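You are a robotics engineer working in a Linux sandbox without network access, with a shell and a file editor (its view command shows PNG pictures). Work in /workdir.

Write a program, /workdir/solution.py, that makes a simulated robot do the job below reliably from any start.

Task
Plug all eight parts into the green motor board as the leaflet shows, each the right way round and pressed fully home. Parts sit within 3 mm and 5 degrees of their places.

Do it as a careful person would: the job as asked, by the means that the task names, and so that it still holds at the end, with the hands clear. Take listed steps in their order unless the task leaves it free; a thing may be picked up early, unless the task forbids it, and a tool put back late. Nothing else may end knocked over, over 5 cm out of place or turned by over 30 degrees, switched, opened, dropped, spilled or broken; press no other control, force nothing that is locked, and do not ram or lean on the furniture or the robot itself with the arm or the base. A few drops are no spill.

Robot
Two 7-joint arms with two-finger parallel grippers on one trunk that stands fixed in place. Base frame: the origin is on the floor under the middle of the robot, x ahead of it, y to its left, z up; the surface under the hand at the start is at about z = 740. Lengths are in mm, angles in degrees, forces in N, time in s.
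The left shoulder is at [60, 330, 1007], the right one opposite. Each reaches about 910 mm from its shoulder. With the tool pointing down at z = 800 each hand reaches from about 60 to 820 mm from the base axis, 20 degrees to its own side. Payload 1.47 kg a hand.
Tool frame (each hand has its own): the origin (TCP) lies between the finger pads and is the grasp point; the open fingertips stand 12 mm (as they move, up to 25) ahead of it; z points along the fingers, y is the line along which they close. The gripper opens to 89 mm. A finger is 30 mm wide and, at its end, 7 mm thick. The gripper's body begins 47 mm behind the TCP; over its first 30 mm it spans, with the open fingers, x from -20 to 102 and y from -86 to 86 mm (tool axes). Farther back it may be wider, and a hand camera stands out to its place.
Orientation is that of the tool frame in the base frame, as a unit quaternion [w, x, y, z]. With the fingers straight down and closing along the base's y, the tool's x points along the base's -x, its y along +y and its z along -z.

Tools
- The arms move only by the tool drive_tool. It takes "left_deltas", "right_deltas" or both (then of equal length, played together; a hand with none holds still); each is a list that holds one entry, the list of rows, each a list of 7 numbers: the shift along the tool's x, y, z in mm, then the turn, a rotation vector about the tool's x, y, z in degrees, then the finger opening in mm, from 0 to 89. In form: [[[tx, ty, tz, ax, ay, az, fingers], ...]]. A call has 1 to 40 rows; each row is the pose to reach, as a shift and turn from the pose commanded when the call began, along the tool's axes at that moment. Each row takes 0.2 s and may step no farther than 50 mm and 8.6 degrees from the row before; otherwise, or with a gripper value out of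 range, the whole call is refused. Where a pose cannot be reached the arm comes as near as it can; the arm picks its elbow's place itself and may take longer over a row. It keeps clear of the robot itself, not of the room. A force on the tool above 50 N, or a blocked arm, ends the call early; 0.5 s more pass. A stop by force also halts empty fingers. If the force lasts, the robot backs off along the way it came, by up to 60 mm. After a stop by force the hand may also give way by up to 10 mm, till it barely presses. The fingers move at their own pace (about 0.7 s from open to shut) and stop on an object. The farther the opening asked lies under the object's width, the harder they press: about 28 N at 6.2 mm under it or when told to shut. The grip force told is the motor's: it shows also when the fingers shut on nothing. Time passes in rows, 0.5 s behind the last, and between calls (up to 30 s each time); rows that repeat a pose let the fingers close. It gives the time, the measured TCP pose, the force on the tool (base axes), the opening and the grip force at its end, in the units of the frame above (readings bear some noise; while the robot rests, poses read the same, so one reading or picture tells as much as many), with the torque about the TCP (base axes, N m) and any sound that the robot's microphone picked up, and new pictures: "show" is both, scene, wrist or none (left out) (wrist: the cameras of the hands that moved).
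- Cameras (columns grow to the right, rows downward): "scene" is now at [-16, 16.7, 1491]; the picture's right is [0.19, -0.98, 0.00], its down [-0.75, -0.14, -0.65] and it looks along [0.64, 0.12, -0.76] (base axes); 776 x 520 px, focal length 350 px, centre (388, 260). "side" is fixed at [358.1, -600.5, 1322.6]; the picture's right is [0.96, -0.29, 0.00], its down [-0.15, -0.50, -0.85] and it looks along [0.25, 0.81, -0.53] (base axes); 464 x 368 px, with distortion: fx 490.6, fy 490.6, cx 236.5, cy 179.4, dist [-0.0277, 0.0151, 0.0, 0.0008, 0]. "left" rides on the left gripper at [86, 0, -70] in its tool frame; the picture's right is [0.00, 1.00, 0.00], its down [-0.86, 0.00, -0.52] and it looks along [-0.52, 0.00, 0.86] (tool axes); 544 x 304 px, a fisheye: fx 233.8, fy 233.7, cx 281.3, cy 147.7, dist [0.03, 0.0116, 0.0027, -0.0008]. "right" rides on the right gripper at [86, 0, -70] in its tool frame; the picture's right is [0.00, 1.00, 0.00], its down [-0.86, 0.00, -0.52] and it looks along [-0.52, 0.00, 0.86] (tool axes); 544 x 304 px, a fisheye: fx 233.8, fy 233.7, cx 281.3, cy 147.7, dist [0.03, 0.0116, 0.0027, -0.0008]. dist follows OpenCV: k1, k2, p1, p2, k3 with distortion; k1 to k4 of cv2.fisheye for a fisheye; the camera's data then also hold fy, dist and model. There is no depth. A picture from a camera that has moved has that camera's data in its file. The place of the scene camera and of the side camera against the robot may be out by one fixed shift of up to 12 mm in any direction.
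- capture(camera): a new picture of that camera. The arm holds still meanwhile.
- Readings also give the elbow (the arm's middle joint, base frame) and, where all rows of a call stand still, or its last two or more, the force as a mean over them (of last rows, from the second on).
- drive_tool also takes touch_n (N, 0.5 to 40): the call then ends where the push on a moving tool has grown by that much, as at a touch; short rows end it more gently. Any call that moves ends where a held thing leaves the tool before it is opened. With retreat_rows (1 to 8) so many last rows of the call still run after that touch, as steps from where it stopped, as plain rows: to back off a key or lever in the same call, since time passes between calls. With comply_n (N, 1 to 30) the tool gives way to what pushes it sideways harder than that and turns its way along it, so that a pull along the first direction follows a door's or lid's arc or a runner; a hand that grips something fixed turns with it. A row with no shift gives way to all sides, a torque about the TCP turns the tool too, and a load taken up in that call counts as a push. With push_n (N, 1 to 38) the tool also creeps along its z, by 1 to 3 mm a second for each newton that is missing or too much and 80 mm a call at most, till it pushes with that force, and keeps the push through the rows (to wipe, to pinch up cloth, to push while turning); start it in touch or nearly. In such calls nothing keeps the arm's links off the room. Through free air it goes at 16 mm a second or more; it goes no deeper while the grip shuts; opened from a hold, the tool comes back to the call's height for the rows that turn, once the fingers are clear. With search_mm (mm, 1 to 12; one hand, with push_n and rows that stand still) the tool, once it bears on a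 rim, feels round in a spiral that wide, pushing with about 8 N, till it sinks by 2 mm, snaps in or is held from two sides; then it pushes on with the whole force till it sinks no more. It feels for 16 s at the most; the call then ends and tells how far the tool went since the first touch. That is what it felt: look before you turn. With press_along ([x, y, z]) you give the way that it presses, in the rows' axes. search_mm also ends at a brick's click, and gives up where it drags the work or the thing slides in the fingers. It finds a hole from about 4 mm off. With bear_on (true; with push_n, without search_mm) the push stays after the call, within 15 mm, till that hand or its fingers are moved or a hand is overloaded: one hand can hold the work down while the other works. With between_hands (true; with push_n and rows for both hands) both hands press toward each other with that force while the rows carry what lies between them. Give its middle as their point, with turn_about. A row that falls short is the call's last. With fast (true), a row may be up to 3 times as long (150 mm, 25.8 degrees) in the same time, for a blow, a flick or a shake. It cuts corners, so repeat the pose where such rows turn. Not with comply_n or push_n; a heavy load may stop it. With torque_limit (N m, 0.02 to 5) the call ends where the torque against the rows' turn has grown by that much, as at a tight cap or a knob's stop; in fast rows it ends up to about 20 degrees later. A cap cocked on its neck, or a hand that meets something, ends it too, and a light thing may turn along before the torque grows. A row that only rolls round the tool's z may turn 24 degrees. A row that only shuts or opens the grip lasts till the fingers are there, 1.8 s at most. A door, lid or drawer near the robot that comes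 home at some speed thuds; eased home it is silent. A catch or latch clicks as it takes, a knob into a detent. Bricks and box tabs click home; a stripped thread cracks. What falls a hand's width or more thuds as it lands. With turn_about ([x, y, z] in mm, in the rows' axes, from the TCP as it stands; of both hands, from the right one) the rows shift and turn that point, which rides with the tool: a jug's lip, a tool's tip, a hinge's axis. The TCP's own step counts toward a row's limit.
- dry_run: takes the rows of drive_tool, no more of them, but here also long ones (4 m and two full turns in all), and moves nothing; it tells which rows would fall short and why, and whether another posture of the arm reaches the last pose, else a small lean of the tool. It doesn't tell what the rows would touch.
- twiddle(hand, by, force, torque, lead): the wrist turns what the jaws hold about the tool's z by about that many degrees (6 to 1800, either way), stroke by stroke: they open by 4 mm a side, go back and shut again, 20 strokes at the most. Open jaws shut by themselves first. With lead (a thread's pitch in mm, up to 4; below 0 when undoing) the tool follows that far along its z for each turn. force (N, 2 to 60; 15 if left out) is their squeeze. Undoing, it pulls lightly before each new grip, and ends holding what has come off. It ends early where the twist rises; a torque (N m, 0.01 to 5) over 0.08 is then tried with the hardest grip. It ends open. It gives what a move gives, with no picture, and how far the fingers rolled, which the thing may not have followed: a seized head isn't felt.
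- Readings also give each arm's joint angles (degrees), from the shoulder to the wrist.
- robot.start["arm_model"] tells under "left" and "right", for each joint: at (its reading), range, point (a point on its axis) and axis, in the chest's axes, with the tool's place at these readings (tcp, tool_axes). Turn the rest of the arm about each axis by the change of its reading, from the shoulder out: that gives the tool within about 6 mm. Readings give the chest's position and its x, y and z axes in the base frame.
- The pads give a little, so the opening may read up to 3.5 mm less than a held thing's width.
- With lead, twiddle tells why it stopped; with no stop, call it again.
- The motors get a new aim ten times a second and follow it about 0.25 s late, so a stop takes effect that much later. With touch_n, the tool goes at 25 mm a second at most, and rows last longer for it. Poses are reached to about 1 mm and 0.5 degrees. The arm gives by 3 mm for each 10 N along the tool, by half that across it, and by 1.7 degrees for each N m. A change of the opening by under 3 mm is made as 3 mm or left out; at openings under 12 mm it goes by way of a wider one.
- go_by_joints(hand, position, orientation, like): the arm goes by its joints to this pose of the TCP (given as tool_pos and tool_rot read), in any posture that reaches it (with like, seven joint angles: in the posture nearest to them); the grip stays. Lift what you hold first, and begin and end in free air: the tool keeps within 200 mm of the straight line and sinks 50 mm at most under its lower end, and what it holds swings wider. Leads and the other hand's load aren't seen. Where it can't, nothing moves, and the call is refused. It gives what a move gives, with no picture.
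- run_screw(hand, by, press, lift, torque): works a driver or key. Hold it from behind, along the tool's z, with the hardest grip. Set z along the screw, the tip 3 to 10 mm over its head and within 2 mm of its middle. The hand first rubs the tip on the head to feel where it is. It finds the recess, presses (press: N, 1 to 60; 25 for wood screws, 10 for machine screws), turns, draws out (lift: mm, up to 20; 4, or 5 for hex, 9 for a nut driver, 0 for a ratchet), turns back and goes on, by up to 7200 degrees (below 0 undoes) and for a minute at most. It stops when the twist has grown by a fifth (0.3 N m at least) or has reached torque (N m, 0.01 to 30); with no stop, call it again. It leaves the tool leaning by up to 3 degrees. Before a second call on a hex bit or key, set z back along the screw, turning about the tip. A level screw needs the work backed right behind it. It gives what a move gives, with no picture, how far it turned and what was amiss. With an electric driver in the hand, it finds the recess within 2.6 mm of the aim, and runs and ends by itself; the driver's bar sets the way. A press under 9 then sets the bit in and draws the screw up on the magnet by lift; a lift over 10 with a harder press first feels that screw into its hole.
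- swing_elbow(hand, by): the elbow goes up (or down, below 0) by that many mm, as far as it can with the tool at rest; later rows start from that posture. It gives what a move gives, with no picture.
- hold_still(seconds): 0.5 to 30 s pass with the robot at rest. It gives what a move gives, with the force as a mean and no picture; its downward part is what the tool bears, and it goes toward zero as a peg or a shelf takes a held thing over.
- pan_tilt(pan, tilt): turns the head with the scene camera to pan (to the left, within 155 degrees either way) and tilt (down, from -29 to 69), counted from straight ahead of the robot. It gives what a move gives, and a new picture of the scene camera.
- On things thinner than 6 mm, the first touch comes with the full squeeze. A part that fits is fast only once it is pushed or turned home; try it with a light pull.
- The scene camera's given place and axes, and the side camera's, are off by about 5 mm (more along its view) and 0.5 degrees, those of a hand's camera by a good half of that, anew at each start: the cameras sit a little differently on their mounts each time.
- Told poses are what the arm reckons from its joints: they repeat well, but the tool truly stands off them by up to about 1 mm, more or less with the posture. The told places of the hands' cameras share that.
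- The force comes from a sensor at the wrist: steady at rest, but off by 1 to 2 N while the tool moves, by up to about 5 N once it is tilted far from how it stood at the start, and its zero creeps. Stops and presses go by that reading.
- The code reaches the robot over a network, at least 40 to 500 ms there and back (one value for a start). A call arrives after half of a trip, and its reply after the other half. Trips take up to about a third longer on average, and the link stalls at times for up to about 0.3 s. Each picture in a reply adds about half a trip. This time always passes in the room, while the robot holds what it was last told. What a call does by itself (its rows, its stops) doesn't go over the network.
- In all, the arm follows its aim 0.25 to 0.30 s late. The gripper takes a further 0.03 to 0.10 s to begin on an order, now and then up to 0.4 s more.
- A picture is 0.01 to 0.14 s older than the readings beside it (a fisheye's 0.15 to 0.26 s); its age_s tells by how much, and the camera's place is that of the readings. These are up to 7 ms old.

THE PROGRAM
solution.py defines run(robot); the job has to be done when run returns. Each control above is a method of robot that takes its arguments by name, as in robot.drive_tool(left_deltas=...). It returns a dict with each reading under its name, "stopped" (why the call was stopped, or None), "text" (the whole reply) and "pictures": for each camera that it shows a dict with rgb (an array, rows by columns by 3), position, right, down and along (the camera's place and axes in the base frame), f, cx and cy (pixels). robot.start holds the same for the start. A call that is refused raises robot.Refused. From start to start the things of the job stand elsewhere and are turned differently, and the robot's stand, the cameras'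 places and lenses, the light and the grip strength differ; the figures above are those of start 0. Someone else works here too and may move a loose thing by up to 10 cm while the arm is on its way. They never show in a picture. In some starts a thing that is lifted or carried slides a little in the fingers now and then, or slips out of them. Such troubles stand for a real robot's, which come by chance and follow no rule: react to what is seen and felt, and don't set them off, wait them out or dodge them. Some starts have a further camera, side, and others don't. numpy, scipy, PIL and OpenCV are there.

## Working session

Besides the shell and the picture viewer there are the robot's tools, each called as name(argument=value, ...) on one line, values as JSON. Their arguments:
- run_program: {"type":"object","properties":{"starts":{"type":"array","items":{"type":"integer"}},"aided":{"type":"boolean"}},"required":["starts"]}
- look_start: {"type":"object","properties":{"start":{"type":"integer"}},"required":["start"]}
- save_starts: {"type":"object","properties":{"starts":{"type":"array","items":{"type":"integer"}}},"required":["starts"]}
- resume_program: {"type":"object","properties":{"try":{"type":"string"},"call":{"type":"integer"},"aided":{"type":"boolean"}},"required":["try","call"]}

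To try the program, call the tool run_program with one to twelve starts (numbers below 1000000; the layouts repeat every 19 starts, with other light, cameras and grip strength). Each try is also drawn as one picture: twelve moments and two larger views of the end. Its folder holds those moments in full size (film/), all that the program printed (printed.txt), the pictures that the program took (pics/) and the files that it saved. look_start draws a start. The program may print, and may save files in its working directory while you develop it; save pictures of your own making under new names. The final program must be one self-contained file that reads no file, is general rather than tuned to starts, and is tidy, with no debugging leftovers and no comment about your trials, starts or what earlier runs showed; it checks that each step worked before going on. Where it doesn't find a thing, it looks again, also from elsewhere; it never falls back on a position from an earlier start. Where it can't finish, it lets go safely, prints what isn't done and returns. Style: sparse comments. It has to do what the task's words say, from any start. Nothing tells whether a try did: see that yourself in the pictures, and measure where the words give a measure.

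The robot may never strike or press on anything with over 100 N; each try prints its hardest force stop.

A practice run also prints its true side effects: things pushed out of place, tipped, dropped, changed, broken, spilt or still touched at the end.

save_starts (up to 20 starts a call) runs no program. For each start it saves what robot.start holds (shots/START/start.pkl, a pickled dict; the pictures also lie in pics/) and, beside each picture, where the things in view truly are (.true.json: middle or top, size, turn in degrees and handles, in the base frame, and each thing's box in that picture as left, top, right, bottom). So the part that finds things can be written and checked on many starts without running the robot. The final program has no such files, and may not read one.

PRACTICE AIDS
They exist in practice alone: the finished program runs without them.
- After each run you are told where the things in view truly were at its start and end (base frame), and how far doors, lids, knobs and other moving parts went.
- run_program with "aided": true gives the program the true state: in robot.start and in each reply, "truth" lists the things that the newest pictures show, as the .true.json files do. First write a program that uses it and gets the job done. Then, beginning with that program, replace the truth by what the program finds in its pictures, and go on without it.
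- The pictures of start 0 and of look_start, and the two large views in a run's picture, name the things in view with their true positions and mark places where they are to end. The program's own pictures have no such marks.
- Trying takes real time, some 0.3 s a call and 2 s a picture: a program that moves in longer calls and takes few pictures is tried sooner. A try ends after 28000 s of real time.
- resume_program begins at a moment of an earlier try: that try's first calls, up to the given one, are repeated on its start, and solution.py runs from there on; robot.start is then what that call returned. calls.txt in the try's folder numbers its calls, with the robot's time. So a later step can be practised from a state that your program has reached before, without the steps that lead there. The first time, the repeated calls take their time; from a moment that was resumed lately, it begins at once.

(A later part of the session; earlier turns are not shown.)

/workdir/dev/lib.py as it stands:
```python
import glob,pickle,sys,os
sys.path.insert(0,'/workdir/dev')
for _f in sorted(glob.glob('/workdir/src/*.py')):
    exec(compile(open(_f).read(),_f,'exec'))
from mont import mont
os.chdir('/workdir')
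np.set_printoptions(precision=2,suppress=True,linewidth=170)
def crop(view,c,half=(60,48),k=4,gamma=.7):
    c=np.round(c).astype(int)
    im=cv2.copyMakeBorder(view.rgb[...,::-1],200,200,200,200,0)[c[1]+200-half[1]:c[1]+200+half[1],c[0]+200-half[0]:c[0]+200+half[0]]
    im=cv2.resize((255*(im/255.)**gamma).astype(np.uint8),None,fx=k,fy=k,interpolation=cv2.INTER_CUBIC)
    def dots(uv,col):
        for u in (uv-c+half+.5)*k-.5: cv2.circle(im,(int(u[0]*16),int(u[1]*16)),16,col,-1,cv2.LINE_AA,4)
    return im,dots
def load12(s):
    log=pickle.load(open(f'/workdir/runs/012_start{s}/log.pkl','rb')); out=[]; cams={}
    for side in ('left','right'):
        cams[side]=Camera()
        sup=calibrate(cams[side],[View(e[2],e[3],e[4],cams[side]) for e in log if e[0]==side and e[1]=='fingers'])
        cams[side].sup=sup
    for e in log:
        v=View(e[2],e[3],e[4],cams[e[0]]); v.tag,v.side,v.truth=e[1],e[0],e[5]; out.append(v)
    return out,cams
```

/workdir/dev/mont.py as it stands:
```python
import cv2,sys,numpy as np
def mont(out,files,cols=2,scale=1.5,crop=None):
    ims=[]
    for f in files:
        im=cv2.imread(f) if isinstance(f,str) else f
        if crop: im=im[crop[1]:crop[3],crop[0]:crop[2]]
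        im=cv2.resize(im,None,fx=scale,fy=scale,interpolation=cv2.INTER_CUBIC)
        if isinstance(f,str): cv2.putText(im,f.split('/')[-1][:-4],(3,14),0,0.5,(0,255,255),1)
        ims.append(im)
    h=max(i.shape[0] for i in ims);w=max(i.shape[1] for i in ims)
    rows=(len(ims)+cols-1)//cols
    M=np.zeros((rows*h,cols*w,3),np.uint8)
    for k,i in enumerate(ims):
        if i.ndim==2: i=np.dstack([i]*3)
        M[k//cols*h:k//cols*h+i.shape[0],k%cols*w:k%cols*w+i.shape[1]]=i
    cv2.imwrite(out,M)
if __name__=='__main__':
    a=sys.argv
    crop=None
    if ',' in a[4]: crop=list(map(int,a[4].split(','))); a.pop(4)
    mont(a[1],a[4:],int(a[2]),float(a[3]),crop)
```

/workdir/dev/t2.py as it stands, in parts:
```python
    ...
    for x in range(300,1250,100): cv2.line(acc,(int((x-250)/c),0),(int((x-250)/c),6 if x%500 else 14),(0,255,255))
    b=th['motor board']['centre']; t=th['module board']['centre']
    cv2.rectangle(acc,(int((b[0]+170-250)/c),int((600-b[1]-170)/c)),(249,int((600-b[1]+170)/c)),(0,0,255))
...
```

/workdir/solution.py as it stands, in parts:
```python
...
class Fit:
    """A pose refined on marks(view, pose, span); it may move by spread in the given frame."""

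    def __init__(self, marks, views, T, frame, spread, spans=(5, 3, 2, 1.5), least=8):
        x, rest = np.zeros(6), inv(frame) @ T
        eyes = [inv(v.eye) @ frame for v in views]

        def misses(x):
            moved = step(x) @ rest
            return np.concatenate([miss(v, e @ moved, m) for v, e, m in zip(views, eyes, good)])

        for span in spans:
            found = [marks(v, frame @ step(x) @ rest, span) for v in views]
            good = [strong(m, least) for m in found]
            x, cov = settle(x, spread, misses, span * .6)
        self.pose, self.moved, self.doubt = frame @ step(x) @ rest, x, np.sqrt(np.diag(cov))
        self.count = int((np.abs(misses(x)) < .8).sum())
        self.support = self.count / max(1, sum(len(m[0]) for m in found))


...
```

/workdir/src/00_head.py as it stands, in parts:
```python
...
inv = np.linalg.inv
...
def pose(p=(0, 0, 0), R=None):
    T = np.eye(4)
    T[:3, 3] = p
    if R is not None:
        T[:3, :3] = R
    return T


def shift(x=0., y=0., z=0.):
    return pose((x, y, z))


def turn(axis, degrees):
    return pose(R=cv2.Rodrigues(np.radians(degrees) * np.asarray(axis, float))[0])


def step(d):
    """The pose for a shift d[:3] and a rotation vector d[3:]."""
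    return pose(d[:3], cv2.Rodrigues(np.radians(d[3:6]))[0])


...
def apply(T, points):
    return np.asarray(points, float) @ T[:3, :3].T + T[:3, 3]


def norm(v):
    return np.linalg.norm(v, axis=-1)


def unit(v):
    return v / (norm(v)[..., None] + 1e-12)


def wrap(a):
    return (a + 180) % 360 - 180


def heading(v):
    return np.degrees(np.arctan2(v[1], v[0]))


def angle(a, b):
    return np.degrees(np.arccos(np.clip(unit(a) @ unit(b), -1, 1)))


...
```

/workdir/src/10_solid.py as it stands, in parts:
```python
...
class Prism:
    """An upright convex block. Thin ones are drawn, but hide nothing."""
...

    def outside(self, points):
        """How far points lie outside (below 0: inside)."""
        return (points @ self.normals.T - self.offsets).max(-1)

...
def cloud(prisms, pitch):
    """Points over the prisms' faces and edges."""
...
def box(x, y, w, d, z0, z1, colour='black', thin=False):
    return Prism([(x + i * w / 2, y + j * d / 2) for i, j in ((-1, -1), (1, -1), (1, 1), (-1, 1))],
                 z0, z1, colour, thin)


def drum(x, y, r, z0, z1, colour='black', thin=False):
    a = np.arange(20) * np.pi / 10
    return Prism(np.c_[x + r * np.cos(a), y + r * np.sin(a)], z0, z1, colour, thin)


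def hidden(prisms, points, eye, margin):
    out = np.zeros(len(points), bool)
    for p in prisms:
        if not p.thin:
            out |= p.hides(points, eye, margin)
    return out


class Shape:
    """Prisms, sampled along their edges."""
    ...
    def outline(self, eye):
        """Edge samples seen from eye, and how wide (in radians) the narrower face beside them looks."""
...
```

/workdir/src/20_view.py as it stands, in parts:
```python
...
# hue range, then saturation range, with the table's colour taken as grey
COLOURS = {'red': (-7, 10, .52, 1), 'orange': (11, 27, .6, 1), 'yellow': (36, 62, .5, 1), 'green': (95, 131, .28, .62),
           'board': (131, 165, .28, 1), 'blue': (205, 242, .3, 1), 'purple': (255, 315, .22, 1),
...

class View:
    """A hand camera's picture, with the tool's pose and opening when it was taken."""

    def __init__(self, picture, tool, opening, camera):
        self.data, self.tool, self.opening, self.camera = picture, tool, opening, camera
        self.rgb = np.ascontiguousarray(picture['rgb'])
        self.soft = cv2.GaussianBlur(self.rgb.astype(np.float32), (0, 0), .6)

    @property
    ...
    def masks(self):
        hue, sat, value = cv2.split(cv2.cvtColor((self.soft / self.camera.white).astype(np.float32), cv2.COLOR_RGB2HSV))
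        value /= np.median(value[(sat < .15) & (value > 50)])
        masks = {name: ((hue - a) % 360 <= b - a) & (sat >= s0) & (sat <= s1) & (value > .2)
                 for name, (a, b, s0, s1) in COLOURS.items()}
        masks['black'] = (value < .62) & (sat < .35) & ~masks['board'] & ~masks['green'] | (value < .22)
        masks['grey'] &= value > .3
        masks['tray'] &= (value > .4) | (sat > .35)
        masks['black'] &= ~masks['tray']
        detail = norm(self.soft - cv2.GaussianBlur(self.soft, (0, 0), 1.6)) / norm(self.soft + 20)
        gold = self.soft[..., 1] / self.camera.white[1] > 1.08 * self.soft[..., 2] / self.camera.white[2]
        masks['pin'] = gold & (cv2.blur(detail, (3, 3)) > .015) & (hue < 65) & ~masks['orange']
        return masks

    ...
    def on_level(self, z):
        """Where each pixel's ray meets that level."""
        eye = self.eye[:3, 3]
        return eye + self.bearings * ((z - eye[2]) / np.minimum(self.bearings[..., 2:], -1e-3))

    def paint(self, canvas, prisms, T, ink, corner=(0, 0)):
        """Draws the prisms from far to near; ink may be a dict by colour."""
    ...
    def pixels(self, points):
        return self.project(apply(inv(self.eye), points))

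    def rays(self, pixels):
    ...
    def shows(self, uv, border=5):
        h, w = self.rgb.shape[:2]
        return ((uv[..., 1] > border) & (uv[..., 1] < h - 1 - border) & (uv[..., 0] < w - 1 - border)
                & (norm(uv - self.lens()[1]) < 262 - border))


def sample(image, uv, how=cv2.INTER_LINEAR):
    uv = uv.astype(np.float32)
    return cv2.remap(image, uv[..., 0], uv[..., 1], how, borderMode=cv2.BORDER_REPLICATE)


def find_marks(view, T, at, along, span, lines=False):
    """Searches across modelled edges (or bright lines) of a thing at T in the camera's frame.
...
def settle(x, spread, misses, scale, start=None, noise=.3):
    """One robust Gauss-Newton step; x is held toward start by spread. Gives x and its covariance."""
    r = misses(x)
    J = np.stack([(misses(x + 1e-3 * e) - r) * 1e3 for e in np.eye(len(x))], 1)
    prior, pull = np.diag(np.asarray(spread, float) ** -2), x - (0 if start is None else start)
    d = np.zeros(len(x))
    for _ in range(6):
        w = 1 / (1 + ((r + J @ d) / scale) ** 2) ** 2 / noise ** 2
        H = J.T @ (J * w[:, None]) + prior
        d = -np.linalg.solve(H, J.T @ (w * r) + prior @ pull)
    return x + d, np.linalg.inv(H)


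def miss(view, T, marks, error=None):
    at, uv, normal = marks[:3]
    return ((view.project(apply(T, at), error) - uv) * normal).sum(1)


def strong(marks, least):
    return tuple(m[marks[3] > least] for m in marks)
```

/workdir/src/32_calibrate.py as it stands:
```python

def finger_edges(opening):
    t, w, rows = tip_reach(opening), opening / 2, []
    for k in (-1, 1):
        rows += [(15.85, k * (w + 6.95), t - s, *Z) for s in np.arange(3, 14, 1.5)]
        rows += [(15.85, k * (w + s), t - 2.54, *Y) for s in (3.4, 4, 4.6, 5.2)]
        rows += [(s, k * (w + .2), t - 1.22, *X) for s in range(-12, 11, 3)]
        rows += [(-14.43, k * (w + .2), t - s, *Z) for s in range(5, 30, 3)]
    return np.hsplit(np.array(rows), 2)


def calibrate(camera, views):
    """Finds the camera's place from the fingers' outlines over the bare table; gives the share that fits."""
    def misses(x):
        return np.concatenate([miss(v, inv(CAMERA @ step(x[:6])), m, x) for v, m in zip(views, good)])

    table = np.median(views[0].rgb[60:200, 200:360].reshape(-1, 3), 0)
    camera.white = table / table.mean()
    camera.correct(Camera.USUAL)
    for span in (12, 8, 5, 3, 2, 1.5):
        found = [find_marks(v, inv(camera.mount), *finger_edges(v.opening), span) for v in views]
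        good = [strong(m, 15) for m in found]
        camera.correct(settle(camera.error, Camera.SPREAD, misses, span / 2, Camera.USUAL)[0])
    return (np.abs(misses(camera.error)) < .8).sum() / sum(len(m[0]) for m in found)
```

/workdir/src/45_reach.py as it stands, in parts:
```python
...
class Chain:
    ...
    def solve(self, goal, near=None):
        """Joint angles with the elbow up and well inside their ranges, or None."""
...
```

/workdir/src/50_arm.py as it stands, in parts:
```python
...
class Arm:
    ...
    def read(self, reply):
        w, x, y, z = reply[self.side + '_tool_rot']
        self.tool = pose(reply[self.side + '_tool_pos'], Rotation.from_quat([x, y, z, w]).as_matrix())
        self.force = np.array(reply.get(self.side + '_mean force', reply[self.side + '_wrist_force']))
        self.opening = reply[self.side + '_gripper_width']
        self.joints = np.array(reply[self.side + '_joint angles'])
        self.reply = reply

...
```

View /workdir/v/a.png

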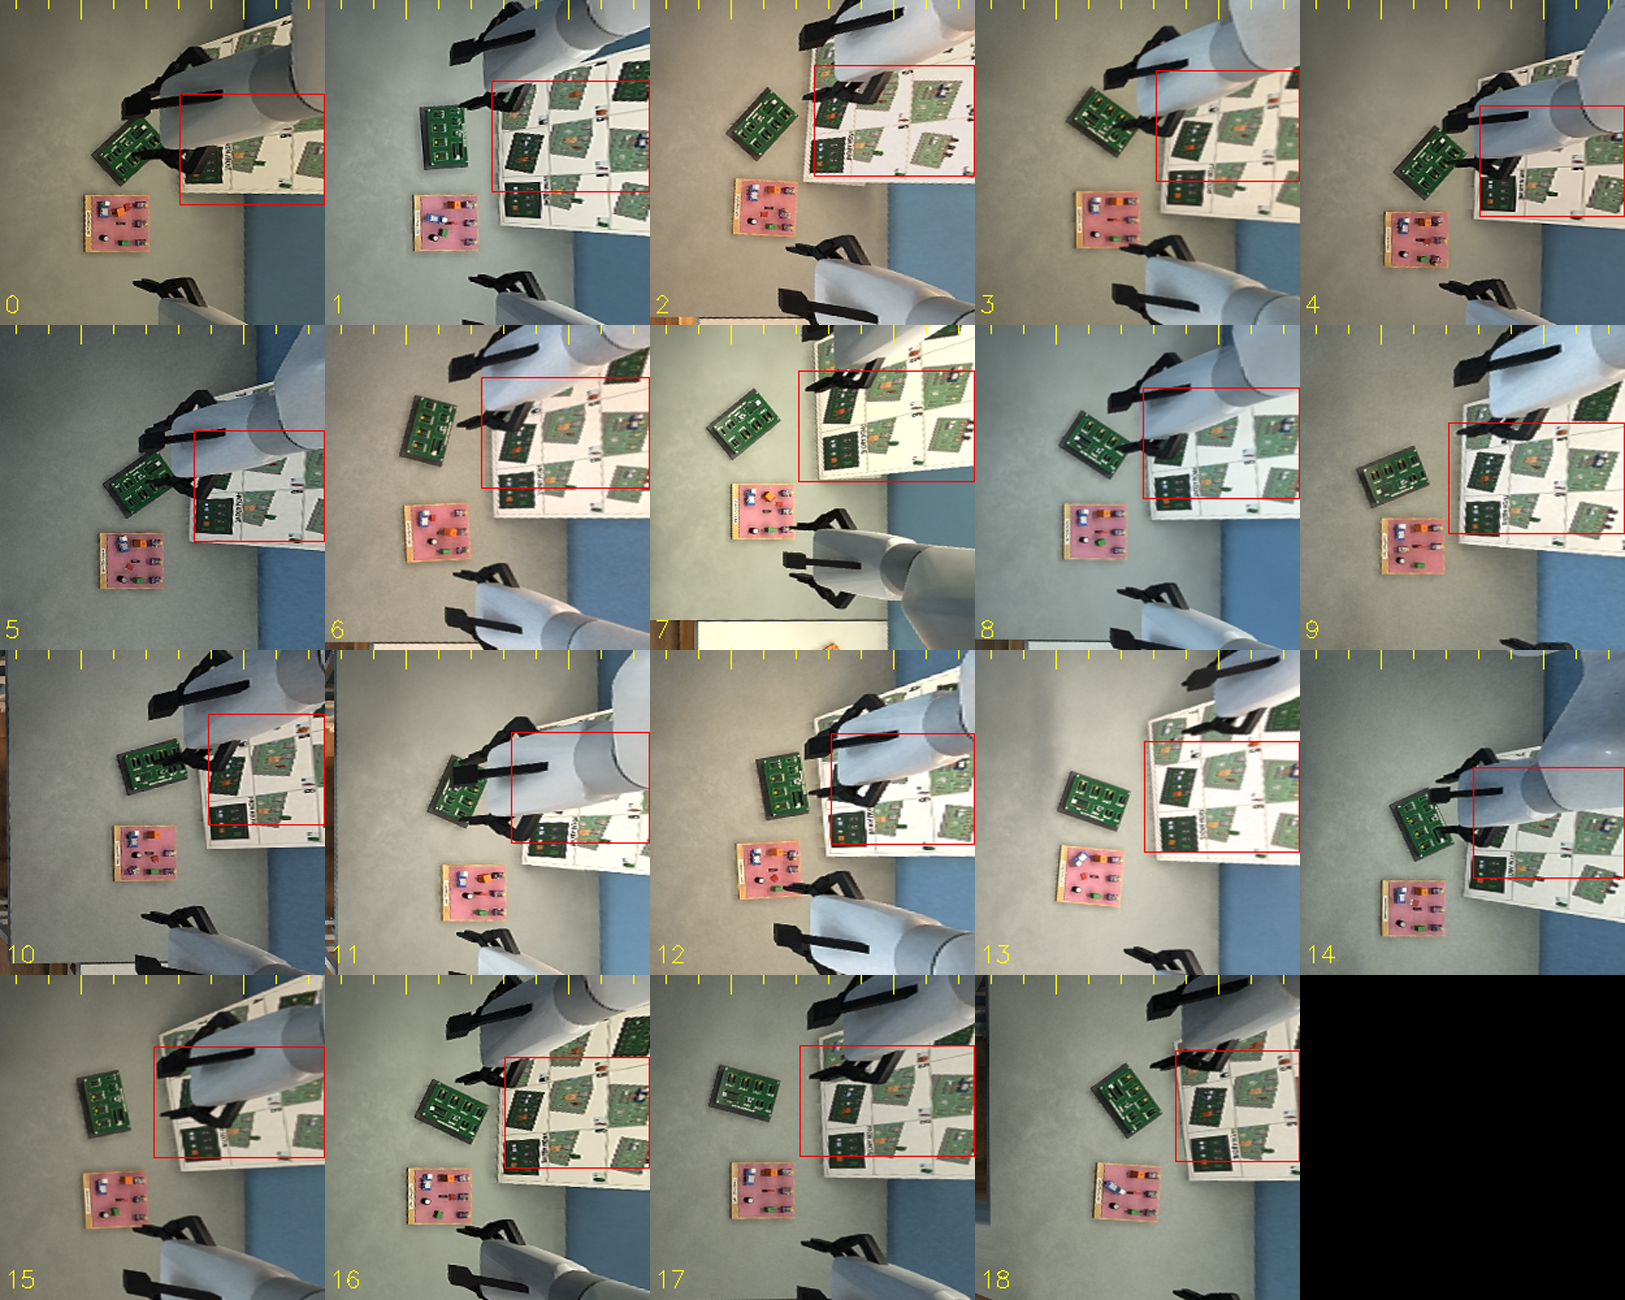

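```bash
cd /workdir; export OMP_NUM_THREADS=1 OPENBLAS_NUM_THREADS=1
cat > src/15_models.py <<'E'


# ---------------------------------------------------------------- the things

TABLE = 740.
HEADER, PIN = 8.4, 6.


def resting_poses(prisms, centre, order):
    """The ways a part can lie on the level z = 0, with its centre over the origin."""
    planes = ConvexHull(np.concatenate([p.corners for p in prisms])).equations
    found, poses = [], []
    for *n, offset in sorted(planes.tolist(), key=lambda e: e[2]):
        n = np.array(n)
        high = -offset - n @ centre
        twin = (np.r_[norm(n[:2]), 0, n[2]], n, n * (-1, -1, 1))[order]
        topples = (planes @ np.r_[centre + high * n, 1]).max() > 1e-6
        if not topples and all(min(angle(n, m), angle(twin, m)) > 15 for m in found):
            found += [n, twin]
            poses.append(shift(z=high) @ turn(unit(np.cross(n, -Z) + 1e-9 * X), angle(n, -Z)) @ pose(-centre))
    return poses


class Kind:
    """A part; its frame lies at the middle of its foot, turned as on the board.

    handles: (prism, closing axis, merit); order: its symmetry about z (0 if round); seat: the foot's height
    over the board when home; travel: how far it goes in; split: the height at which two hands share it;
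    crown: where to press.
    """

    def __init__(self, name, prisms, handles, order=2, seat=HEADER - PIN, travel=PIN, split=13., crown=None):
        self.name, self.prisms, self.order = name, prisms, order
        self.seat, self.travel, self.split = seat, travel, split
        self.handles = [(prisms[h] if isinstance(h, int) else h, axis, merit) for h, axis, merit in handles]
        self.spins = [turn(Z, a) for a in range(0, 360, (20, 360, 180)[order])]
        self.colours = list(dict.fromkeys(p.colour for p in prisms))
        self.shape = Shape([p for p in prisms if not p.thin])
        self.crown = np.array(crown or (0, 0, max(p.z1 for p in prisms)), float)
        self.middle = np.average([(p.lo + p.hi) / 2 for p in prisms], 0, [(p.hi - p.lo).prod() for p in prisms])
        self.rests = resting_poses(prisms, self.middle, order)
        self.cloud = cloud(prisms, 1.5)
        self.radius = norm(self.cloud - self.middle).max()


def pins(x, y, w, d, high=PIN):
    return [box(k * x, k * y, w, d, 0, high, 'pin', True) for k in (-1, 1)]


CPU = Kind('processor module', [
    box(0, 0, 47.8, 23.8, 8.5, 10, 'blue'), box(-18.5, 0, 12.8, 11.9, 10, 20.4, 'grey'),
    box(6, 0, 20, 15, 10, 12.4, 'grey'), *pins(0, 10.2, 39, .7, 8.5)],
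    [(0, Y, 0), (0, X, -.2), (1, Y, 0), (1, X, 0)], 1, split=12.5, crown=(2, 0, 12.4))
DRIVER = Kind('motor driver', [
    box(0, 0, 19.9, 29.9, 8.5, 10, 'purple'), box(0, -4, 12.9, 13.9, 10, 22.3, 'grey'),
    drum(0, 10, 4, 10, 17, 'yellow'), *pins(8.2, 0, .7, 18.5, 8.5)],
    [(1, X, 0), (0, X, 0), (0, Y, 0)], 1, split=13.5, crown=(0, -2, 22.3))
RELAY = Kind('relay', [
    box(0, 0, 21.6, 17.6, 7.6, 29.3, 'orange'), box(0, 0, 22, 18, 6, 7.6, 'pin'),
    box(0, 0, 21.6, 17.6, 5.9, 6, 'orange', True), *pins(7, 0, .7, 11)], [(0, X, 0), (0, Y, 0)], split=18.)
FUSE = Kind('fuse', [
    box(0, 0, 4.8, 18.4, 6, 19, 'red'), box(0, 0, 5.6, 18.8, 19, 20.5, 'red'),
    box(0, -4.6, .8, 5.2, 0, 6, 'grey'), box(0, 4.6, .8, 5.2, 0, 6, 'grey')],
    [(box(0, 0, 4.8, 18.4, 6, 20.5), Y, 0), (box(0, 0, 4.8, 18.4, 6, 20.5), X, -.9),
     (box(0, 0, .8, 14, 0, 20.5), Z, -1)], split=12.8)
PLUG = Kind('terminal plug', [
    box(0, 0, 14.8, 21.8, 6.1, 20.5, 'green'), box(0, 0, 2.6, 18, 20.4, 20.5, 'grey', True), *pins(4, 0, .7, 16)],
    [(0, X, 0), (0, Y, 0)], split=12.8)
KNOB = Kind('speed knob', [drum(0, 0, 9.1, 0, 16), drum(0, 0, 6.8, 16, 16.6, 'grey')],
            [(box(0, 0, 4, 18, 0, 16), Y, 0)], 0, seat=8.4, travel=10., split=7.5)
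KINDS = [CPU, DRIVER, RELAY, FUSE, PLUG, KNOB]


class Socket:
    """A part's place on the board, with the size of its printed outline and what takes the part."""

    def __init__(self, kind, x, y, outline, fittings):
        self.kind, self.outline, self.pose = kind, outline, shift(x, y, kind.seat)
        self.fittings = [p.moved(x, y, 0) for p in fittings]
        self.part = [p.moved(x, y, kind.seat) for p in kind.prisms if not p.thin]


def headers(x, y, w, d):
    return [box(k * x, k * y, w, d, 0, HEADER) for k in (-1, 1)]


# In the leaflet's order.
SOCKETS = [Socket(CPU, -46, -24, (51.6, 27.6), headers(0, 10.2, 42.4, 4.05)),
           *(Socket(DRIVER, x, 25, (23.6, 33.6), headers(8.2, 0, 4.05, 22.1)) for x in (-58, -16, 26)),
           Socket(RELAY, 42, -24, (25.6, 21.6), headers(7, 0, 4.05, 14.5)),
           Socket(FUSE, 73, -24, (9.6, 22.6), [box(0, 0, 4.05, 17.1, 0, HEADER)]),
           Socket(PLUG, 66, 25, (18.6, 25.6), headers(4, 0, 4.05, 19.6)),
           Socket(KNOB, 6, -24, (21.6, 21.6), [box(0, 0, 12, 12, 0, 8), drum(0, 0, 3, 8, 18.4, 'grey')])]


def printed_lines():
    rows = []
    for socket, k in itertools.product(SOCKETS, (-.5, .5)):
        (x, y), (w, d) = socket.pose[:2, 3], socket.outline
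        rows += [(x + k * w, y + t, 0, *Y) for t in np.arange(2 - d / 2, d / 2 - 1.9, 1.5)]
        rows += [(x + t, y + k * d, 0, *X) for t in np.arange(2 - w / 2, w / 2 - 1.9, 1.5)]
    return np.hsplit(np.array(rows), 2)


def tip_reach(opening):
    """How far the fingertips stand ahead of the TCP."""
    return np.sqrt(55 ** 2 - ((opening - 17) / 2) ** 2) - 29.3


def fingers(opening, short=.8):
    t, w = tip_reach(opening), opening / 2
    return [p for k in (-1, 1) for p in (
        box(0, k * (w + 3.5), 30, 7, t - 40, t - short), box(0, k * (w + 9.5), 17, 5, t - 40, t - 5),
        box(0, k * (w + 12), 30, 22, t - 75, t - 38))]


PALM = box(0, 0, 42, 110, -90, -47)
HAND = [box(0, 0, 46, 150, -100, -47), box(62, 0, 90, 60, -110, -47), drum(0, 0, 50, -200, -90)]
HAND_CLOUD = cloud(HAND, 12)


def in_sight(view, points, others=(), margin=.6):
    """Which of these points (base frame) neither the gripper nor the (prisms, pose) pairs hide."""
    eye, ok = view.eye[:3, 3], view.shows(view.pixels(points))
    for prisms, T in [(fingers(view.opening) + [PALM], view.tool), *others]:
        back = inv(T)
        ok[ok] = ~hidden(prisms, apply(back, points[ok]), apply(back, eye), margin)
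    return ok
E
python3 - <<'E'
p='src/10_solid.py'; s=open(p).read()
s=s.replace('''    def outside(self, points):''','''    def moved(self, x, y, z):
        return Prism(self.outline + (x, y), self.z0 + z, self.z1 + z, self.colour, self.thin)

    def outside(self, points):''')
open(p,'w').write(s)
p='src/20_view.py'; s=open(p).read()
a=s.index("COLOURS = {"); b=s.index("class View")
s=s[:a]+"""COLOURS = {'red': (-7, 10, .52, 1), 'orange': (11, 32, .47, 1), 'yellow': (36, 62, .5, 1),
           'green': (95, 131, .28, .62), 'board': (131, 165, .28, 1), 'blue': (205, 242, .3, 1),
           'purple': (255, 315, .22, 1), 'foam': (-26, 20, .24, .54), 'wood': (15, 50, .24, .7),
           'grey': (0, 360, 0, .2)}


"""+s[b:]
s=s.replace("""        masks['tray'] &= (value > .4) | (sat > .35)
        masks['black'] &= ~masks['tray']
""","""        masks['foam'] &= ((value > .4) | (sat > .35)) & ~masks['orange']
        masks['black'] &= ~masks['foam']
""")
open(p,'w').write(s)
E
cat > src/30_track.py <<'E'


# ---------------------------------------------------------------- fitting models to pictures

LINE_AT, LINE_ALONG = printed_lines()


def edge_marks(shape, view, T, span, others=(), margin=.6):
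    i, width = shape.outline(apply(inv(T), view.eye[:3, 3]))
    i = i[width * view.data['f'] > 3.5]
    i = i[in_sight(view, apply(T, shape.at[i]), others, margin)]
    return find_marks(view, inv(view.eye) @ T, shape.at[i], shape.along[i], span)


def line_marks(view, T, span, others):
    i = in_sight(view, apply(T, LINE_AT), others)
    return find_marks(view, inv(view.eye) @ T, LINE_AT[i], LINE_ALONG[i], span, lines=True)


class Fit:
    """A pose refined on marks(view, pose, span); it may move by spread in the given frame."""

    def __init__(self, marks, views, T, frame, spread, spans, least=8):
        x, rest = np.zeros(6), inv(frame) @ T
        eyes = [inv(v.eye) @ frame for v in views]

        def misses(x):
            moved = step(x) @ rest
            return np.concatenate([miss(v, e @ moved, m) for v, e, m in zip(views, eyes, good)])

        for span in spans:
            found = [marks(v, frame @ step(x) @ rest, span) for v in views]
            good = [strong(m, least) for m in found]
            x = settle(x, spread, misses, span * .6)
        self.pose, self.moved = frame @ step(x) @ rest, x
        self.count, self.sought = int((np.abs(misses(x)) < .8).sum()), sum(len(m[0]) for m in found)
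        self.support = self.count / max(1, self.sought)


def fit_part(kind, views, T, spread, others=(), axes=None, spans=(5, 3, 2, 1.5), margin=.6):
    return Fit(lambda v, T, span: edge_marks(kind.shape, v, T, span, others, margin),
               views, T, pose(apply(T, kind.middle), axes), spread, spans)
E
python3 - <<'E'
p='/workdir/src/20_view.py'; s=open(p).read()
s=s.replace("x is held toward start by spread. Gives x and its covariance.","x is held toward start by spread.").replace("    return x + d, np.linalg.inv(H)","    return x + d")
open(p,'w').write(s)
p='/workdir/src/32_calibrate.py'; s=open(p).read()
s=s.replace("Camera.USUAL)[0])","Camera.USUAL))").replace("\n\n\ndef finger_edges","\n\ndef finger_edges",1)
open(p,'w').write(s)
E
cat > src/35_search.py <<'E'


# ---------------------------------------------------------------- finding things

REGION = box(600, 130, 700, 860, 0, 1000)


def find_slabs(views, slab, z):
    """The likeliest poses of a slab's top on the level z, but for a half turn."""
    cell = 2.
    grid = np.dstack(np.meshgrid(*(np.arange(a, b, cell) for a, b in zip(REGION.lo[:2], REGION.hi[:2])), [z]))
    hits, seen = np.zeros((2, *grid.shape[:2]), np.float32)
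    for v in views:
        uv = v.pixels(grid)
        clear = sample(np.float32(v.clear), uv) * v.shows(uv)
        hits += sample(np.float32(v.masks[slab.colour]), uv) * clear
        seen += clear
    votes = np.float32((hits - .3 * seen) / np.maximum(seen, 1))
    patch = np.dstack([*np.indices((141, 141))[::-1] * cell - 70 * cell, np.zeros((141, 141))])
    yaws = range(0, 180, 2)
    shapes = [np.float32((np.abs(apply(turn(Z, -a), patch)) < (slab.hi - slab.lo) / 2).all(-1)) for a in yaws]
    scores = np.array([cv2.filter2D(votes, -1, s / s.sum(), borderType=cv2.BORDER_CONSTANT) for s in shapes])
    for _ in range(3):
        k, i, j = np.unravel_index(scores.argmax(), scores.shape)
        if scores[k, i, j] > .05:
            yield pose(grid[i, j]) @ turn(Z, yaws[k])
        scores[:, norm(grid - grid[i, j]) < 100] = 0


class Thing:
    def __init__(self, kind, T, trust=1.):
        self.kind, self.pose, self.trust = kind, T, trust

    @property
    def middle(self):
        return apply(self.pose, self.kind.middle)

    @property
    def solid(self):
        return self.kind.prisms, self.pose

    @property
    def lowest(self):
        return apply(self.pose, self.kind.cloud)[:, 2].min()

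    def distance(self, point):
        return min(p.outside(apply(inv(self.pose), point)) for p in self.kind.prisms)


class Evidence:
    """For each pixel and colour, how much it speaks for a thing that the scene doesn't account for."""
    PAD = 130

    def __init__(self, view, slabs, solids):
        self.view, self.ink = view, {name: i for i, name in enumerate(view.masks, 1)}
        self.known, self.layers = np.zeros_like(view.clear), {}
        labels = np.full(view.clear.shape, self.ink['grey'], np.uint8)
        for slab, T in slabs:
            for z in (slab.z0, slab.z1):
                p = apply(inv(T), view.on_level(T[2, 3] + z))[..., :2]
                labels[((p > slab.lo[:2]) & (p < slab.hi[:2])).all(-1)] = self.ink[slab.colour]
        self.expect(labels)
        self.account(solids)

    def expect(self, labels):
        for name, i in self.ink.items():
            self.known |= (cv2.dilate(np.uint8(labels == i), np.ones((3, 3))) > 0) & self.view.masks[name]
        self.layers = {}

    def account(self, solids):
        labels = np.zeros(self.known.shape, np.uint8)
        for prisms, T in sorted(solids, key=lambda s: s[1][2, 3]):
            self.view.paint(labels, [p for p in prisms if not p.thin], T, self.ink)
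        self.expect(labels)

    def gains(self, kind):
        if kind not in self.layers:
            masks, clear = self.view.masks, self.view.clear
            layers = [(.9 * masks[c] - .3) * ~masks[kind.colours[0]] if c == 'pin' else
                      1.3 * masks[c] - .3 - self.known for c in kind.colours]
            layers = np.float32(np.dstack(layers + [0 * clear] * (4 - len(layers))) * clear[..., None])
            self.layers[kind] = cv2.copyMakeBorder(layers, *[self.PAD] * 4, cv2.BORDER_CONSTANT)
        return self.layers[kind]

    def match(self, kind, T, reach=0):
        """Gain and area (in mm2) of a thing at T, shifted in the picture by reach at most, and its bearing."""
        view, middle = self.view, apply(T, kind.middle)
        uv, scale = view.pixels(middle), norm(middle - view.eye[:3, 3]) / view.data['f']
        half, reach = int(kind.radius / scale * 1.3) + 2, int(reach / scale)
        if not view.shows(uv, -10) or half + reach > self.PAD - 12:
            return 0., 0., view.rays(uv)
        corner = np.int32(uv) - half
        drawn = np.zeros((2 * half, 2 * half, 4), np.float32)
        view.paint(drawn, kind.prisms, T, dict(zip(kind.colours, np.eye(4).tolist())), corner)
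        (a, b), (c, d) = corner + self.PAD - reach, corner + self.PAD + 2 * half + reach
        window = self.gains(kind)[b:d, a:c]
        if reach:
            _, gain, _, at = cv2.minMaxLoc(cv2.matchTemplate(window, drawn, cv2.TM_CCORR))
            return gain * scale ** 2, 0., view.rays(uv + at - reach)
        return np.vdot(window, drawn) * scale ** 2, drawn[window != 0].sum() * scale ** 2, view.rays(uv)

    def blobs(self, kind, z=TABLE + 20):
        """Points on the level z where the kind's own colour shows unaccounted for."""
        view = self.view
        points = view.on_level(z)
        mask = view.masks[kind.colours[0]] & ~self.known & view.clear & (REGION.outside(points) < 0)
        mask = cv2.morphologyEx(np.uint8(mask), cv2.MORPH_OPEN, np.ones((2, 2)))
        scale = (view.eye[2, 3] - z) * 1.2 / view.data['f']
        weight = cv2.GaussianBlur(np.float32(mask), (0, 0), kind.radius * .45 / scale)
        found = []
        while len(found) < 12 and weight.max() > .08:
            at = np.unravel_index(weight.argmax(), weight.shape)
            found.append(points[at])
            weight[norm(points - points[at]) < kind.radius * 1.5 + 4] = 0
        return found


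def likeness(kind, evidence, T):
    """The summed gain, and its share of the most that it could be."""
    gain, area = np.sum([e.match(kind, T)[:2] for e in evidence], 0)
    return gain, gain / max(area, 60)


def recognise(kind, evidence, seed, level, others):
    """The likeliest thing of this kind near seed; level(point) gives the height of what it may lie on."""
    tried = []
    for rest in kind.rests:
        guesses = []
        for yaw in range(0, (1, 360, 180)[kind.order] if abs(rest[2, 2]) > .99 else 360, 15):
            T = shift(*seed[:2], level(seed)) @ turn(Z, yaw) @ rest
            A, b, total = np.diag([1e-3, 1e-3, .02]), np.zeros(3), 0
            for e in evidence:
                gain, _, ray = e.match(kind, T, 9)
                across = (np.eye(3) - np.outer(ray, ray)) * (gain > 0)
                A, b, total = A + across, b + across @ (e.view.eye[:3, 3] - apply(T, kind.middle)), total + gain
            T = pose(np.linalg.solve(A, b)) @ T
            guesses.append((total + likeness(kind, evidence, T)[0], T, rest))
        tried += sorted(guesses, key=lambda g: -g[0])[:3]
    results = [(0, None)]
    for total, T, rest in sorted(tried, key=lambda g: -g[0])[:8]:
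        if total < 100:
            break
        for spread, favour in (((4, 4, 4, .1, .1, 10), 1.08), ((4, 4, 4, 10, 10, 10), 1)):
            fit = fit_part(kind, [e.view for e in evidence], T, spread, others, spans=(6, 4, 3, 2, 1.5))
            gain, share = likeness(kind, evidence, fit.pose)
            thing = Thing(kind, fit.pose, share * (.5 + fit.support))
            floats = thing.lowest - level(thing.middle)
            likely = np.interp(floats, (-7, -3, 3, 7), (.5, 1, 1, .9))
            results.append((gain * favour * (1 + fit.support) * likely, thing))
    return max(results, key=lambda r: r[0])[1]
E
cat > src/40_scene.py <<'E'


# ---------------------------------------------------------------- the scene

class Ground:
    """Flat slabs with fittings on them; its frame lies on the top slab."""

    def __init__(self, slabs, fittings):
        self.slabs, self.fittings, self.pose = slabs, fittings, None
        self.shape = Shape(slabs[-self.OUTLINED:], 3)

    def marks(self, view, T, span, others):
        return edge_marks(self.shape, view, T, span, [(self.fittings, T), *others])

    def fit(self, views, T, others, spans):
        return Fit(functools.partial(self.marks, others=others), views, T, T, (4, 4, 2, .3, .3, 2), spans, 6)

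    def accept(self, fit):
        if fit.support > self.LEAST and fit.count > 50:
            self.pose = fit.pose
        return self.pose is fit.pose

    def find(self, views, others=()):
        top = self.slabs[-1]
        for guess in find_slabs(views, top, TABLE - self.slabs[0].z0):
            starts = [guess @ turn(Z, a) @ shift(*-(top.lo + top.hi)[:2] / 2) for a in self.TURNS]
            fits = [self.fit(views, T, others, (7, 5, 3, 2, 1.5)) for T in starts]
            if self.accept(max(fits, key=lambda f: f.count)):
                return True
        return False

    def follow(self, views, others=()):
        """Tells whether the views show it at or near its place; None if they hardly show that place."""
        fit = self.fit(views, self.pose, others, (6, 4, 3, 2, 1.5))
        return None if fit.sought < 120 else self.accept(fit)


class Tray(Ground):
    NAME, OUTLINED, LEAST, TURNS = 'tray', 2, .4, (0, 90, 180, 270)

    def __init__(self):
        super().__init__([box(0, 0, 170, 190, -12, -4, 'wood'), box(0, 7.5, 160, 165, -4, 0, 'foam')],
                         [box(0, 5, 8.5, 22.5, 0, 6)])


class Board(Ground):
    NAME, OUTLINED, LEAST, TURNS = 'board', 1, .4, (0, 180)

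    def __init__(self):
        super().__init__([box(0, 0, 190, 130, -17.6, -11.6), box(0, 0, 169.9, 109.9, -1.6, 0, 'board')], [])
        self.fill([])

    def fill(self, sockets):
        self.filled = sockets
        self.fittings = [p for s in SOCKETS for p in s.fittings] + [p for s in sockets for p in s.part]

    def marks(self, view, T, span, others):
        lines = line_marks(view, T, span, [(self.fittings, T), *others])
        if span < 2.5:
            return lines
        return tuple(map(np.concatenate, zip(lines, super().marks(view, T, span, others))))


class Relief:
    """The heights round a point, widened by three margins."""
    CELL, SIZE, MARGINS, MERITS = .5, 440, (.8, 2, 3.5), (-np.inf, -1, -.3, 0)

    def __init__(self, solids, centre, bias=0.):
        self.corner = centre[:2] - self.CELL * self.SIZE / 2
        heights = np.full((self.SIZE, self.SIZE), TABLE, np.float32)
        for c in sorted((apply(T, p.corners) for prisms, T in solids for p in prisms), key=lambda c: c[:, 2].max()):
            cv2.fillConvexPoly(heights, cv2.convexHull(np.int32((c[:, :2] - self.corner) / self.CELL + .5)),
                               float(c[:, 2].max()))
        discs = [cv2.getStructuringElement(cv2.MORPH_ELLIPSE, (2 * round(m / self.CELL) + 1,) * 2)
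                 for m in self.MARGINS]
        self.heights = np.array([cv2.dilate(heights, d) for d in discs]) + bias + .5

    def room(self, tools, opening):
        """Merits for the room that the fingers have at tool poses that are turned alike."""
        points = finger_cloud(round(opening)) @ tools[0, :3, :3].T
        points = points[points[:, 2] + tools[:, 2, 3].min() < self.heights.max()] + tools[:, None, :3, 3]
        i, j = np.moveaxis(np.clip((points[..., :2] - self.corner) / self.CELL + .5, 0, self.SIZE - 1).astype(int), 2, 0)
        return np.take(self.MERITS, (self.heights[:, j, i] < points[..., 2]).all(2).sum(0))


@functools.cache
def finger_cloud(opening):
    return cloud(fingers(opening, 0), 4)


class Scene:
    """What is known of the board, the tray, the leaflet and the loose parts."""

    def __init__(self):
        self.board, self.tray = self.grounds = Board(), Tray()
        self.leaflet, self.loose = None, []

    def slabs(self):
        return [(s, g.pose) for g in self.grounds for s in g.slabs]

    def solids(self, but=None):
        return [(g.fittings, g.pose) for g in self.grounds] + [t.solid for t in self.loose if t is not but]

    def level(self, point):
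        return max([TABLE] + [T[2, 3] + s.z1 for s, T in self.slabs()
                              if s.outside(np.r_[apply(inv(T), point)[:2], s.z1 - .1]) < 0])

    def relief(self, centre, but=None):
        """Round a resting part, the heights are counted from its underside."""
        bias = but.lowest - self.level(centre) if but else 0
        return Relief([([s], T) for s, T in self.slabs()] + self.solids(but), centre, bias if bias < 3.5 else 0)

    def evidence(self, views):
        return [Evidence(v, self.slabs(), self.solids()) for v in views]

    def find_leaflet(self, views):
        """Its pictures of the board give it away."""
        points = np.concatenate([v.on_level(TABLE + 20)[cv2.erode(np.uint8(
            (v.masks['board'] | v.masks['green']) & v.clear), np.ones((4, 4))) > 0] for v in views])
        points = points[(norm(points - self.board.pose[:3, 3]) > 125) & (norm(points - self.tray.pose[:3, 3]) > 115)
                        & (points[:, 0] > self.board.pose[0, 3] + 60) & (norm(points[:, :2]) < 1500)]
        if len(points) > 200:
            self.leaflet = Prism(points[ConvexHull(points[:, :2]).vertices, :2], 0, 1200, None)

    def clear(self, points, margin=20):
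        return self.leaflet is None or self.leaflet.outside(points).min() > margin

    def update(self, views, centre, wanted):
        """Makes out the loose parts round centre; those of the wanted kind always anew."""
        def near(point):
            return norm((point - centre)[:2]) < 70

        before, self.loose = self.loose, []
        evidence = self.evidence(views)
        self.loose = [t for t in before if not near(t.middle)
                      or t.kind is not wanted and likeness(t.kind, evidence, t.pose)[1] > .25]
        for e in evidence:
            e.account([t.solid for t in self.loose])
        for kind in dict.fromkeys(s.kind for s in SOCKETS if s not in self.board.filled):
            tried = []
            for seed in [b for e in evidence for b in e.blobs(kind) if near(b)]:
                if all(norm(seed - s) > 14 for s in tried) and all(t.distance(seed) > 2 for t in self.loose):
                    tried.append(seed)
                    thing = recognise(kind, evidence, seed, self.level, self.solids())
                    if thing and thing.trust > .25 and all(t.distance(thing.middle) > 1 for t in self.loose):
                        self.add(thing)
                        for e in evidence:
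                            e.account([thing.solid])

    def add(self, thing):
        self.loose.insert(0, thing)
E
cat > dev/t.py <<'E'
from lib import *
import time
for s in map(int,sys.argv[1:]):
    V,c=load12(s)
    tv=[v for v in V if v.tag=='tray']; bv=[v for v in V if v.tag=='board']
    sc=Scene(); t0=time.time()
    print('start',s,sc.tray.find(tv[:1]),sc.board.find(bv),round(time.time()-t0,1))
    tt=[t for t in tv[0].truth if t['name']=='module board'][0]
    use=[tv[i] for i in (2,3,5)]
    f=sc.tray.fit(use,sc.tray.pose,(),(3,1.5))
    print('  tray',sc.tray.pose[:3,3]-[*tt['centre'][:2],752],round(heading(sc.tray.pose[:,0])-tt['yaw'],1),sc.tray.follow(use),round(f.support,2),sc.tray.pose[:3,3]-[*tt['centre'][:2],752])
    for d in ((-40,-45),(-40,45),(40,45),(40,-45)): sc.update(use,sc.tray.pose[:3,3]+(*d,0),None)
    for th in sc.loose[::-1]:
        kind,P=th.kind,th.pose
        tr=[t for v in use for t in v.truth if t['name']==kind.name]
        c=apply(P,(0,0,kind.crown[2]/2 if kind is not CPU else 10.2))
        t=min(tr,key=lambda t:norm(c-t['centre'])) if tr else None
        if kind in(CPU,DRIVER) and norm(c-t['centre'])<2.5 and abs(wrap(heading(P[:,0])-t['yaw']))<3 and th.trust>.45: continue
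        print('  %-16s %.2f'%(kind.name,th.trust),(c-t['centre']).round(1) if t else c.round(0),'tilt %.0f/%s yaw %.0f/%s'%(angle(P[:3,2],Z),t and t['tilt'],heading(P[:,0]),t and t['yaw']))
    print('  n',len(sc.loose),'time',round(time.time()-t0))
    pickle.dump((sc.board.pose,sc.tray.pose,[(t.kind.name,t.pose) for t in sc.loose]),open(f'dev/scene{s}.pkl','wb'))
E
python3 dev/t.py 0 6 7 8 > /tmp/a.txt 2>&1 & python3 dev/t.py 13 14 15 16 > /tmp/b.txt 2>&1; wait; cat /tmp/a.txt /tmp/b.txt
```

```text
start 0 True True 1.5
  tray [-0.01 -0.09 -1.49] 0.1 True 0.89 [-0.38  0.27 -0.94]
  terminal plug    0.77 [ 0.1  0.2 -0.4] tilt 0/0 yaw 90/-90.0
  speed knob       0.45 [-0.1  0.1 -0.1] tilt 0/0 yaw -8/-90.0
  relay            1.12 [-0.4 -0.4 -1.3] tilt 91/90 yaw 103/102.0
  fuse             0.84 [-0.5  0.5 -1. ] tilt 88/86 yaw -158/21.0
  n 8 time 23
start 6 True True 1.5
  tray [1.55 0.76 0.64] -0.0 True 0.77 [0.44 1.13 0.82]
  terminal plug    0.68 [0.9 0.2 1.1] tilt 0/0 yaw 93/-87.0
  speed knob       0.38 [0.4 0.5 1.4] tilt 0/0 yaw 4/-175.0
  relay            1.07 [1.1 0.7 1.4] tilt 1/4 yaw 78/-100.0
  fuse             0.80 [0.2 0.5 0.4] tilt 88/86 yaw -177/3.0
  motor driver     0.51 [-0.4  1.1  2.4] tilt 0/0 yaw -88/-87.0
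  n 8 time 21
start 7 True True 1.4
  tray [-0.06  0.36 -1.07] -0.2 True 0.87 [-0.08  0.2  -0.6 ]
  terminal plug    0.80 [-0.2  0.1 -0.1] tilt 0/0 yaw 90/-90.0
  speed knob       0.50 [-0.2  0.1  0.2] tilt 0/0 yaw 9/51.0
  relay            1.08 [ 0.4 -0.3 -0.7] tilt 91/90 yaw -135/-134.0
  fuse             0.79 [ 0.2  0.2 -1.2] tilt 96/86 yaw -88/-92.0
  n 8 time 20
start 8 True True 1.3
  tray [ 0.49  0.3  -1.02] 0.0 True 0.86 [-0.14  0.41 -0.33]
  fuse             1.07 [ 0.3  0.1 -0.2] tilt 0/0 yaw 90/-90.0
  terminal plug    0.82 [ 0.6 -0.4 -0.9] tilt 90/90 yaw 7/-61.0
  speed knob       0.52 [ 0.1  0.2 -0.3] tilt 0/0 yaw -3/-175.0
  relay            1.26 [ 0.5  0.6 -1.2] tilt 0/0 yaw 89/-90.0
  motor driver     0.72 [ 1.2 -0.5 -2.3] tilt 0/0 yaw -89/-90.0
  n 8 time 21
start 13 True True 1.5
  tray [-0.14 -0.46 -0.94] -0.1 True 0.88 [ 0.    0.07 -0.49]
  fuse             0.88 [-0.  -0.5  0.1] tilt 88/86 yaw -161/19.0
  terminal plug    0.83 [ 0.2 -0.2  0.5] tilt 0/0 yaw 85/-95.0
  speed knob       0.55 [-0.4  0.4  0.6] tilt 0/0 yaw -2/-95.0
  relay            1.15 [0.1 0.1 0.1] tilt 0/0 yaw 85/-95.0
  n 8 time 20
start 14 True True 1.5
  tray [2.17 0.82 2.11] -0.7 True 0.84 [1.78 0.3  2.8 ]
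  terminal plug    0.65 [2.4 0.8 2.8] tilt 0/0 yaw 90/-89.0
  speed knob       0.45 [2.6 0.  3.5] tilt 0/0 yaw 2/-89.0
  processor module 1.04 [3.1 0.1 2.5] tilt 0/0 yaw -90/-89.0
  relay            1.16 [3.3 0.8 2.5] tilt 0/0 yaw 92/-89.0
  fuse             0.86 [3.  0.2 2.6] tilt 88/86 yaw -15/164.0
  motor driver     0.67 [ 3.  -0.2  2.4] tilt 0/0 yaw -89/-89.0
  motor driver     0.57 [ 3.4 -0.1  3.1] tilt 0/0 yaw -90/-89.0
  motor driver     0.65 [ 2.5 -0.3  3.9] tilt 0/0 yaw -91/-89.0
  n 8 time 21
start 15 True True 1.3
  tray [ 0.25  1.21 -0.56] -0.0 True 0.82 [-0.48  1.25  0.24]
  fuse             1.16 [-0.1  0.3  0.1] tilt 0/0 yaw 93/-87.0
  speed knob       0.53 [ 0.   0.4 -0.2] tilt 0/0 yaw -2/-87.0
  relay            1.28 [ 0.9  0.5 -0.6] tilt 91/90 yaw 87/86.0
  n 7 time 25
start 16 True True 1.3
  tray [ 0.17  0.45 -1.01] -0.1 True 0.83 [-0.07  0.67 -0.39]
  terminal plug    0.75 [-0.6  0.7  0.1] tilt 90/90 yaw 27/-11.0
  relay            1.12 [ 0.1  0.4 -0.4] tilt 0/0 yaw 91/-90.0
  fuse             0.72 [-0.5  0.4  0.1] tilt 88/86 yaw 179/0.0
  n 7 time 23
```

```bash
cd /workdir; export OMP_NUM_THREADS=1 OPENBLAS_NUM_THREADS=1; wc -l src/*; python3 - <<'E'
import pickle
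s=pickle.load(open('shots/0/start.pkl','rb'))
print(s['arm_model']['left']['range'], s['arm_model']['right']['range'])
print(s['text'][:1200])
E
grep -h "stopped\|Stopped" runs/0{09,10}_start17/*.txt | sort | uniq -c | sort -rn | head; ls runs/009_start17; head -c 900 runs/009_start17/calls.txt
```

```text
   89 src/00_head.py
  102 src/10_solid.py
  128 src/15_models.py
  168 src/20_view.py
   42 src/30_track.py
   25 src/32_calibrate.py
  150 src/35_search.py
  151 src/40_scene.py
   47 src/45_reach.py
   38 src/50_arm.py
  940 total
[[-175.0, 175.0], [-116.0, 118.0], [-175.0, 175.0], [-3.0, 181.0], [-175.0, 175.0], [-95.0, 178.0], [-175.0, 175.0]] [[-175.0, 175.0], [-116.0, 118.0], [-175.0, 175.0], [-3.0, 181.0], [-175.0, 175.0], [-95.0, 178.0], [-175.0, 175.0]]
clock: 0.0
left_tool_pos: [370.6, 126.6, 1075.9]
left_tool_rot: [0.0, 0.0, 1.0, 0.0]
left_wrist_force: [0.0, 0.1, 0.1]
left_moment: [-0.01, 0.0, 0.01]
left_gripper_width: 88.7
left_grasp_force: 0.1
left_joint angles: [61.0, -22.9, -22.3, 119.7, -8.6, 81.7, -138.5]
left_elbow: [43.9, 399.9, 1296.0]
right_tool_pos: [416.1, -202.3, 1027.1]
right_tool_rot: [0.0, -0.001, 1.0, 0.0]
right_wrist_force: [0.1, 0.0, 0.0]
right_moment: [0.0, 0.02, 0.0]
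right_gripper_width: 88.7
right_grasp_force: 0.1
right_joint angles: [79.8, -32.1, -48.2, 125.4, -23.9, 78.4, -138.6]
right_elbow: [75.9, -461.0, 1273.9]
chest position: [0.1, -0.0, 1007.0]
chest axes: [[1.0, 0.0004, 0.0], [-0.0004, 1.0, 0.0], [0.0, 0.0, 1.0]]
head pan, tilt: [11.0, 49.5]
      1 ['stopped', 'text', 'clock', 'left_tool_pos', 'left_tool_rot', 'left_wrist_force', 'left_mean force', 'left_still pressing with', 'left_moment', 'left_gripper_width', 'left_grasp_force', 'left_joint angles', 'left_elbow', "left joints allow a turn about the tool's z of", 'chest position', 'chest axes', 'head pan, tilt', 'truth', 'pictures']
      1    touch 1.4 [-0.5 -0.3  0.1] stopped in row 10 (left hand): the force on the tool changed by as much as was asked; the commanded pose now lies on the row's line, as far along as the tool got
      1    touch 0.9 [0.  0.  0.8] stopped in row 11 (left hand): the force on the tool changed by as much as was asked; the commanded pose now lies on the row's line, as far along as the tool got
      1    touch 0.7 [ 0.1 -0.5  0.6] stopped in row 11 (left hand): the force on the tool changed by as much as was asked; the commanded pose now lies on the row's line, as far along as the tool got
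      1    touch -2.3 [-0.1 -0.3  0.6] stopped in row 15 (left hand): the force on the tool changed by as much as was asked; the commanded pose now lies on the row's line, as far along as the tool got
      1    touch -1.3 [-0.5 -0.4  0.1] stopped in row 14 (left hand): the force on the tool changed by as much as was asked; the commanded pose now lies on the row's line, as far along as the tool got
      1    touch -0.8 [-0.3 -0.5  0.2] stopped in row 13 (left hand): the force on the tool changed by as much as was asked; the commanded pose now lies on the row's line, as far along as the tool got
calls.txt
film
film.png
log.pkl
pics
printed.txt
solution.py
1 2.8 s drive_tool
2 5.8 s go_by_joints
3 7.4 s drive_tool
4 8.5 s drive_tool
5 9.9 s drive_tool
6 11.0 s drive_tool
7 12.8 s drive_tool
8 13.9 s drive_tool
9 15.9 s drive_tool
10 17.6 s go_by_joints
11 18.6 s drive_tool
12 20.3 s drive_tool
13 21.3 s drive_tool
14 22.2 s drive_tool
15 23.2 s drive_tool
16 24.2 s drive_tool
17 27.0 s drive_tool
18 28.1 s drive_tool
19 30.1 s drive_tool
20 32.2 s drive_tool
21 34.2 s drive_tool
22 36.2 s drive_tool
23 38.2 s drive_tool
24 39.2 s drive_tool
25 40.3 s drive_tool
26 41.4 s drive_tool
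27 42.4 s drive_tool
28 44.7 s go_by_joints
29 46.3 s drive_tool
30 47.4 s drive_tool
31 48.8 s drive_tool
32 49.9 s drive_tool
33 51.7 s drive_tool
34 52.8 s drive_tool
35 54.8 s drive_tool
36 57.3 s go_by_joints
37 58.3 s drive_tool
38 60.0 s drive_tool
39 61.0 s drive_tool
40 61.9 s drive_tool
41 62.9 s drive_tool
42 63.8 s drive_tool
43 66.5 s drive_tool
44 
```

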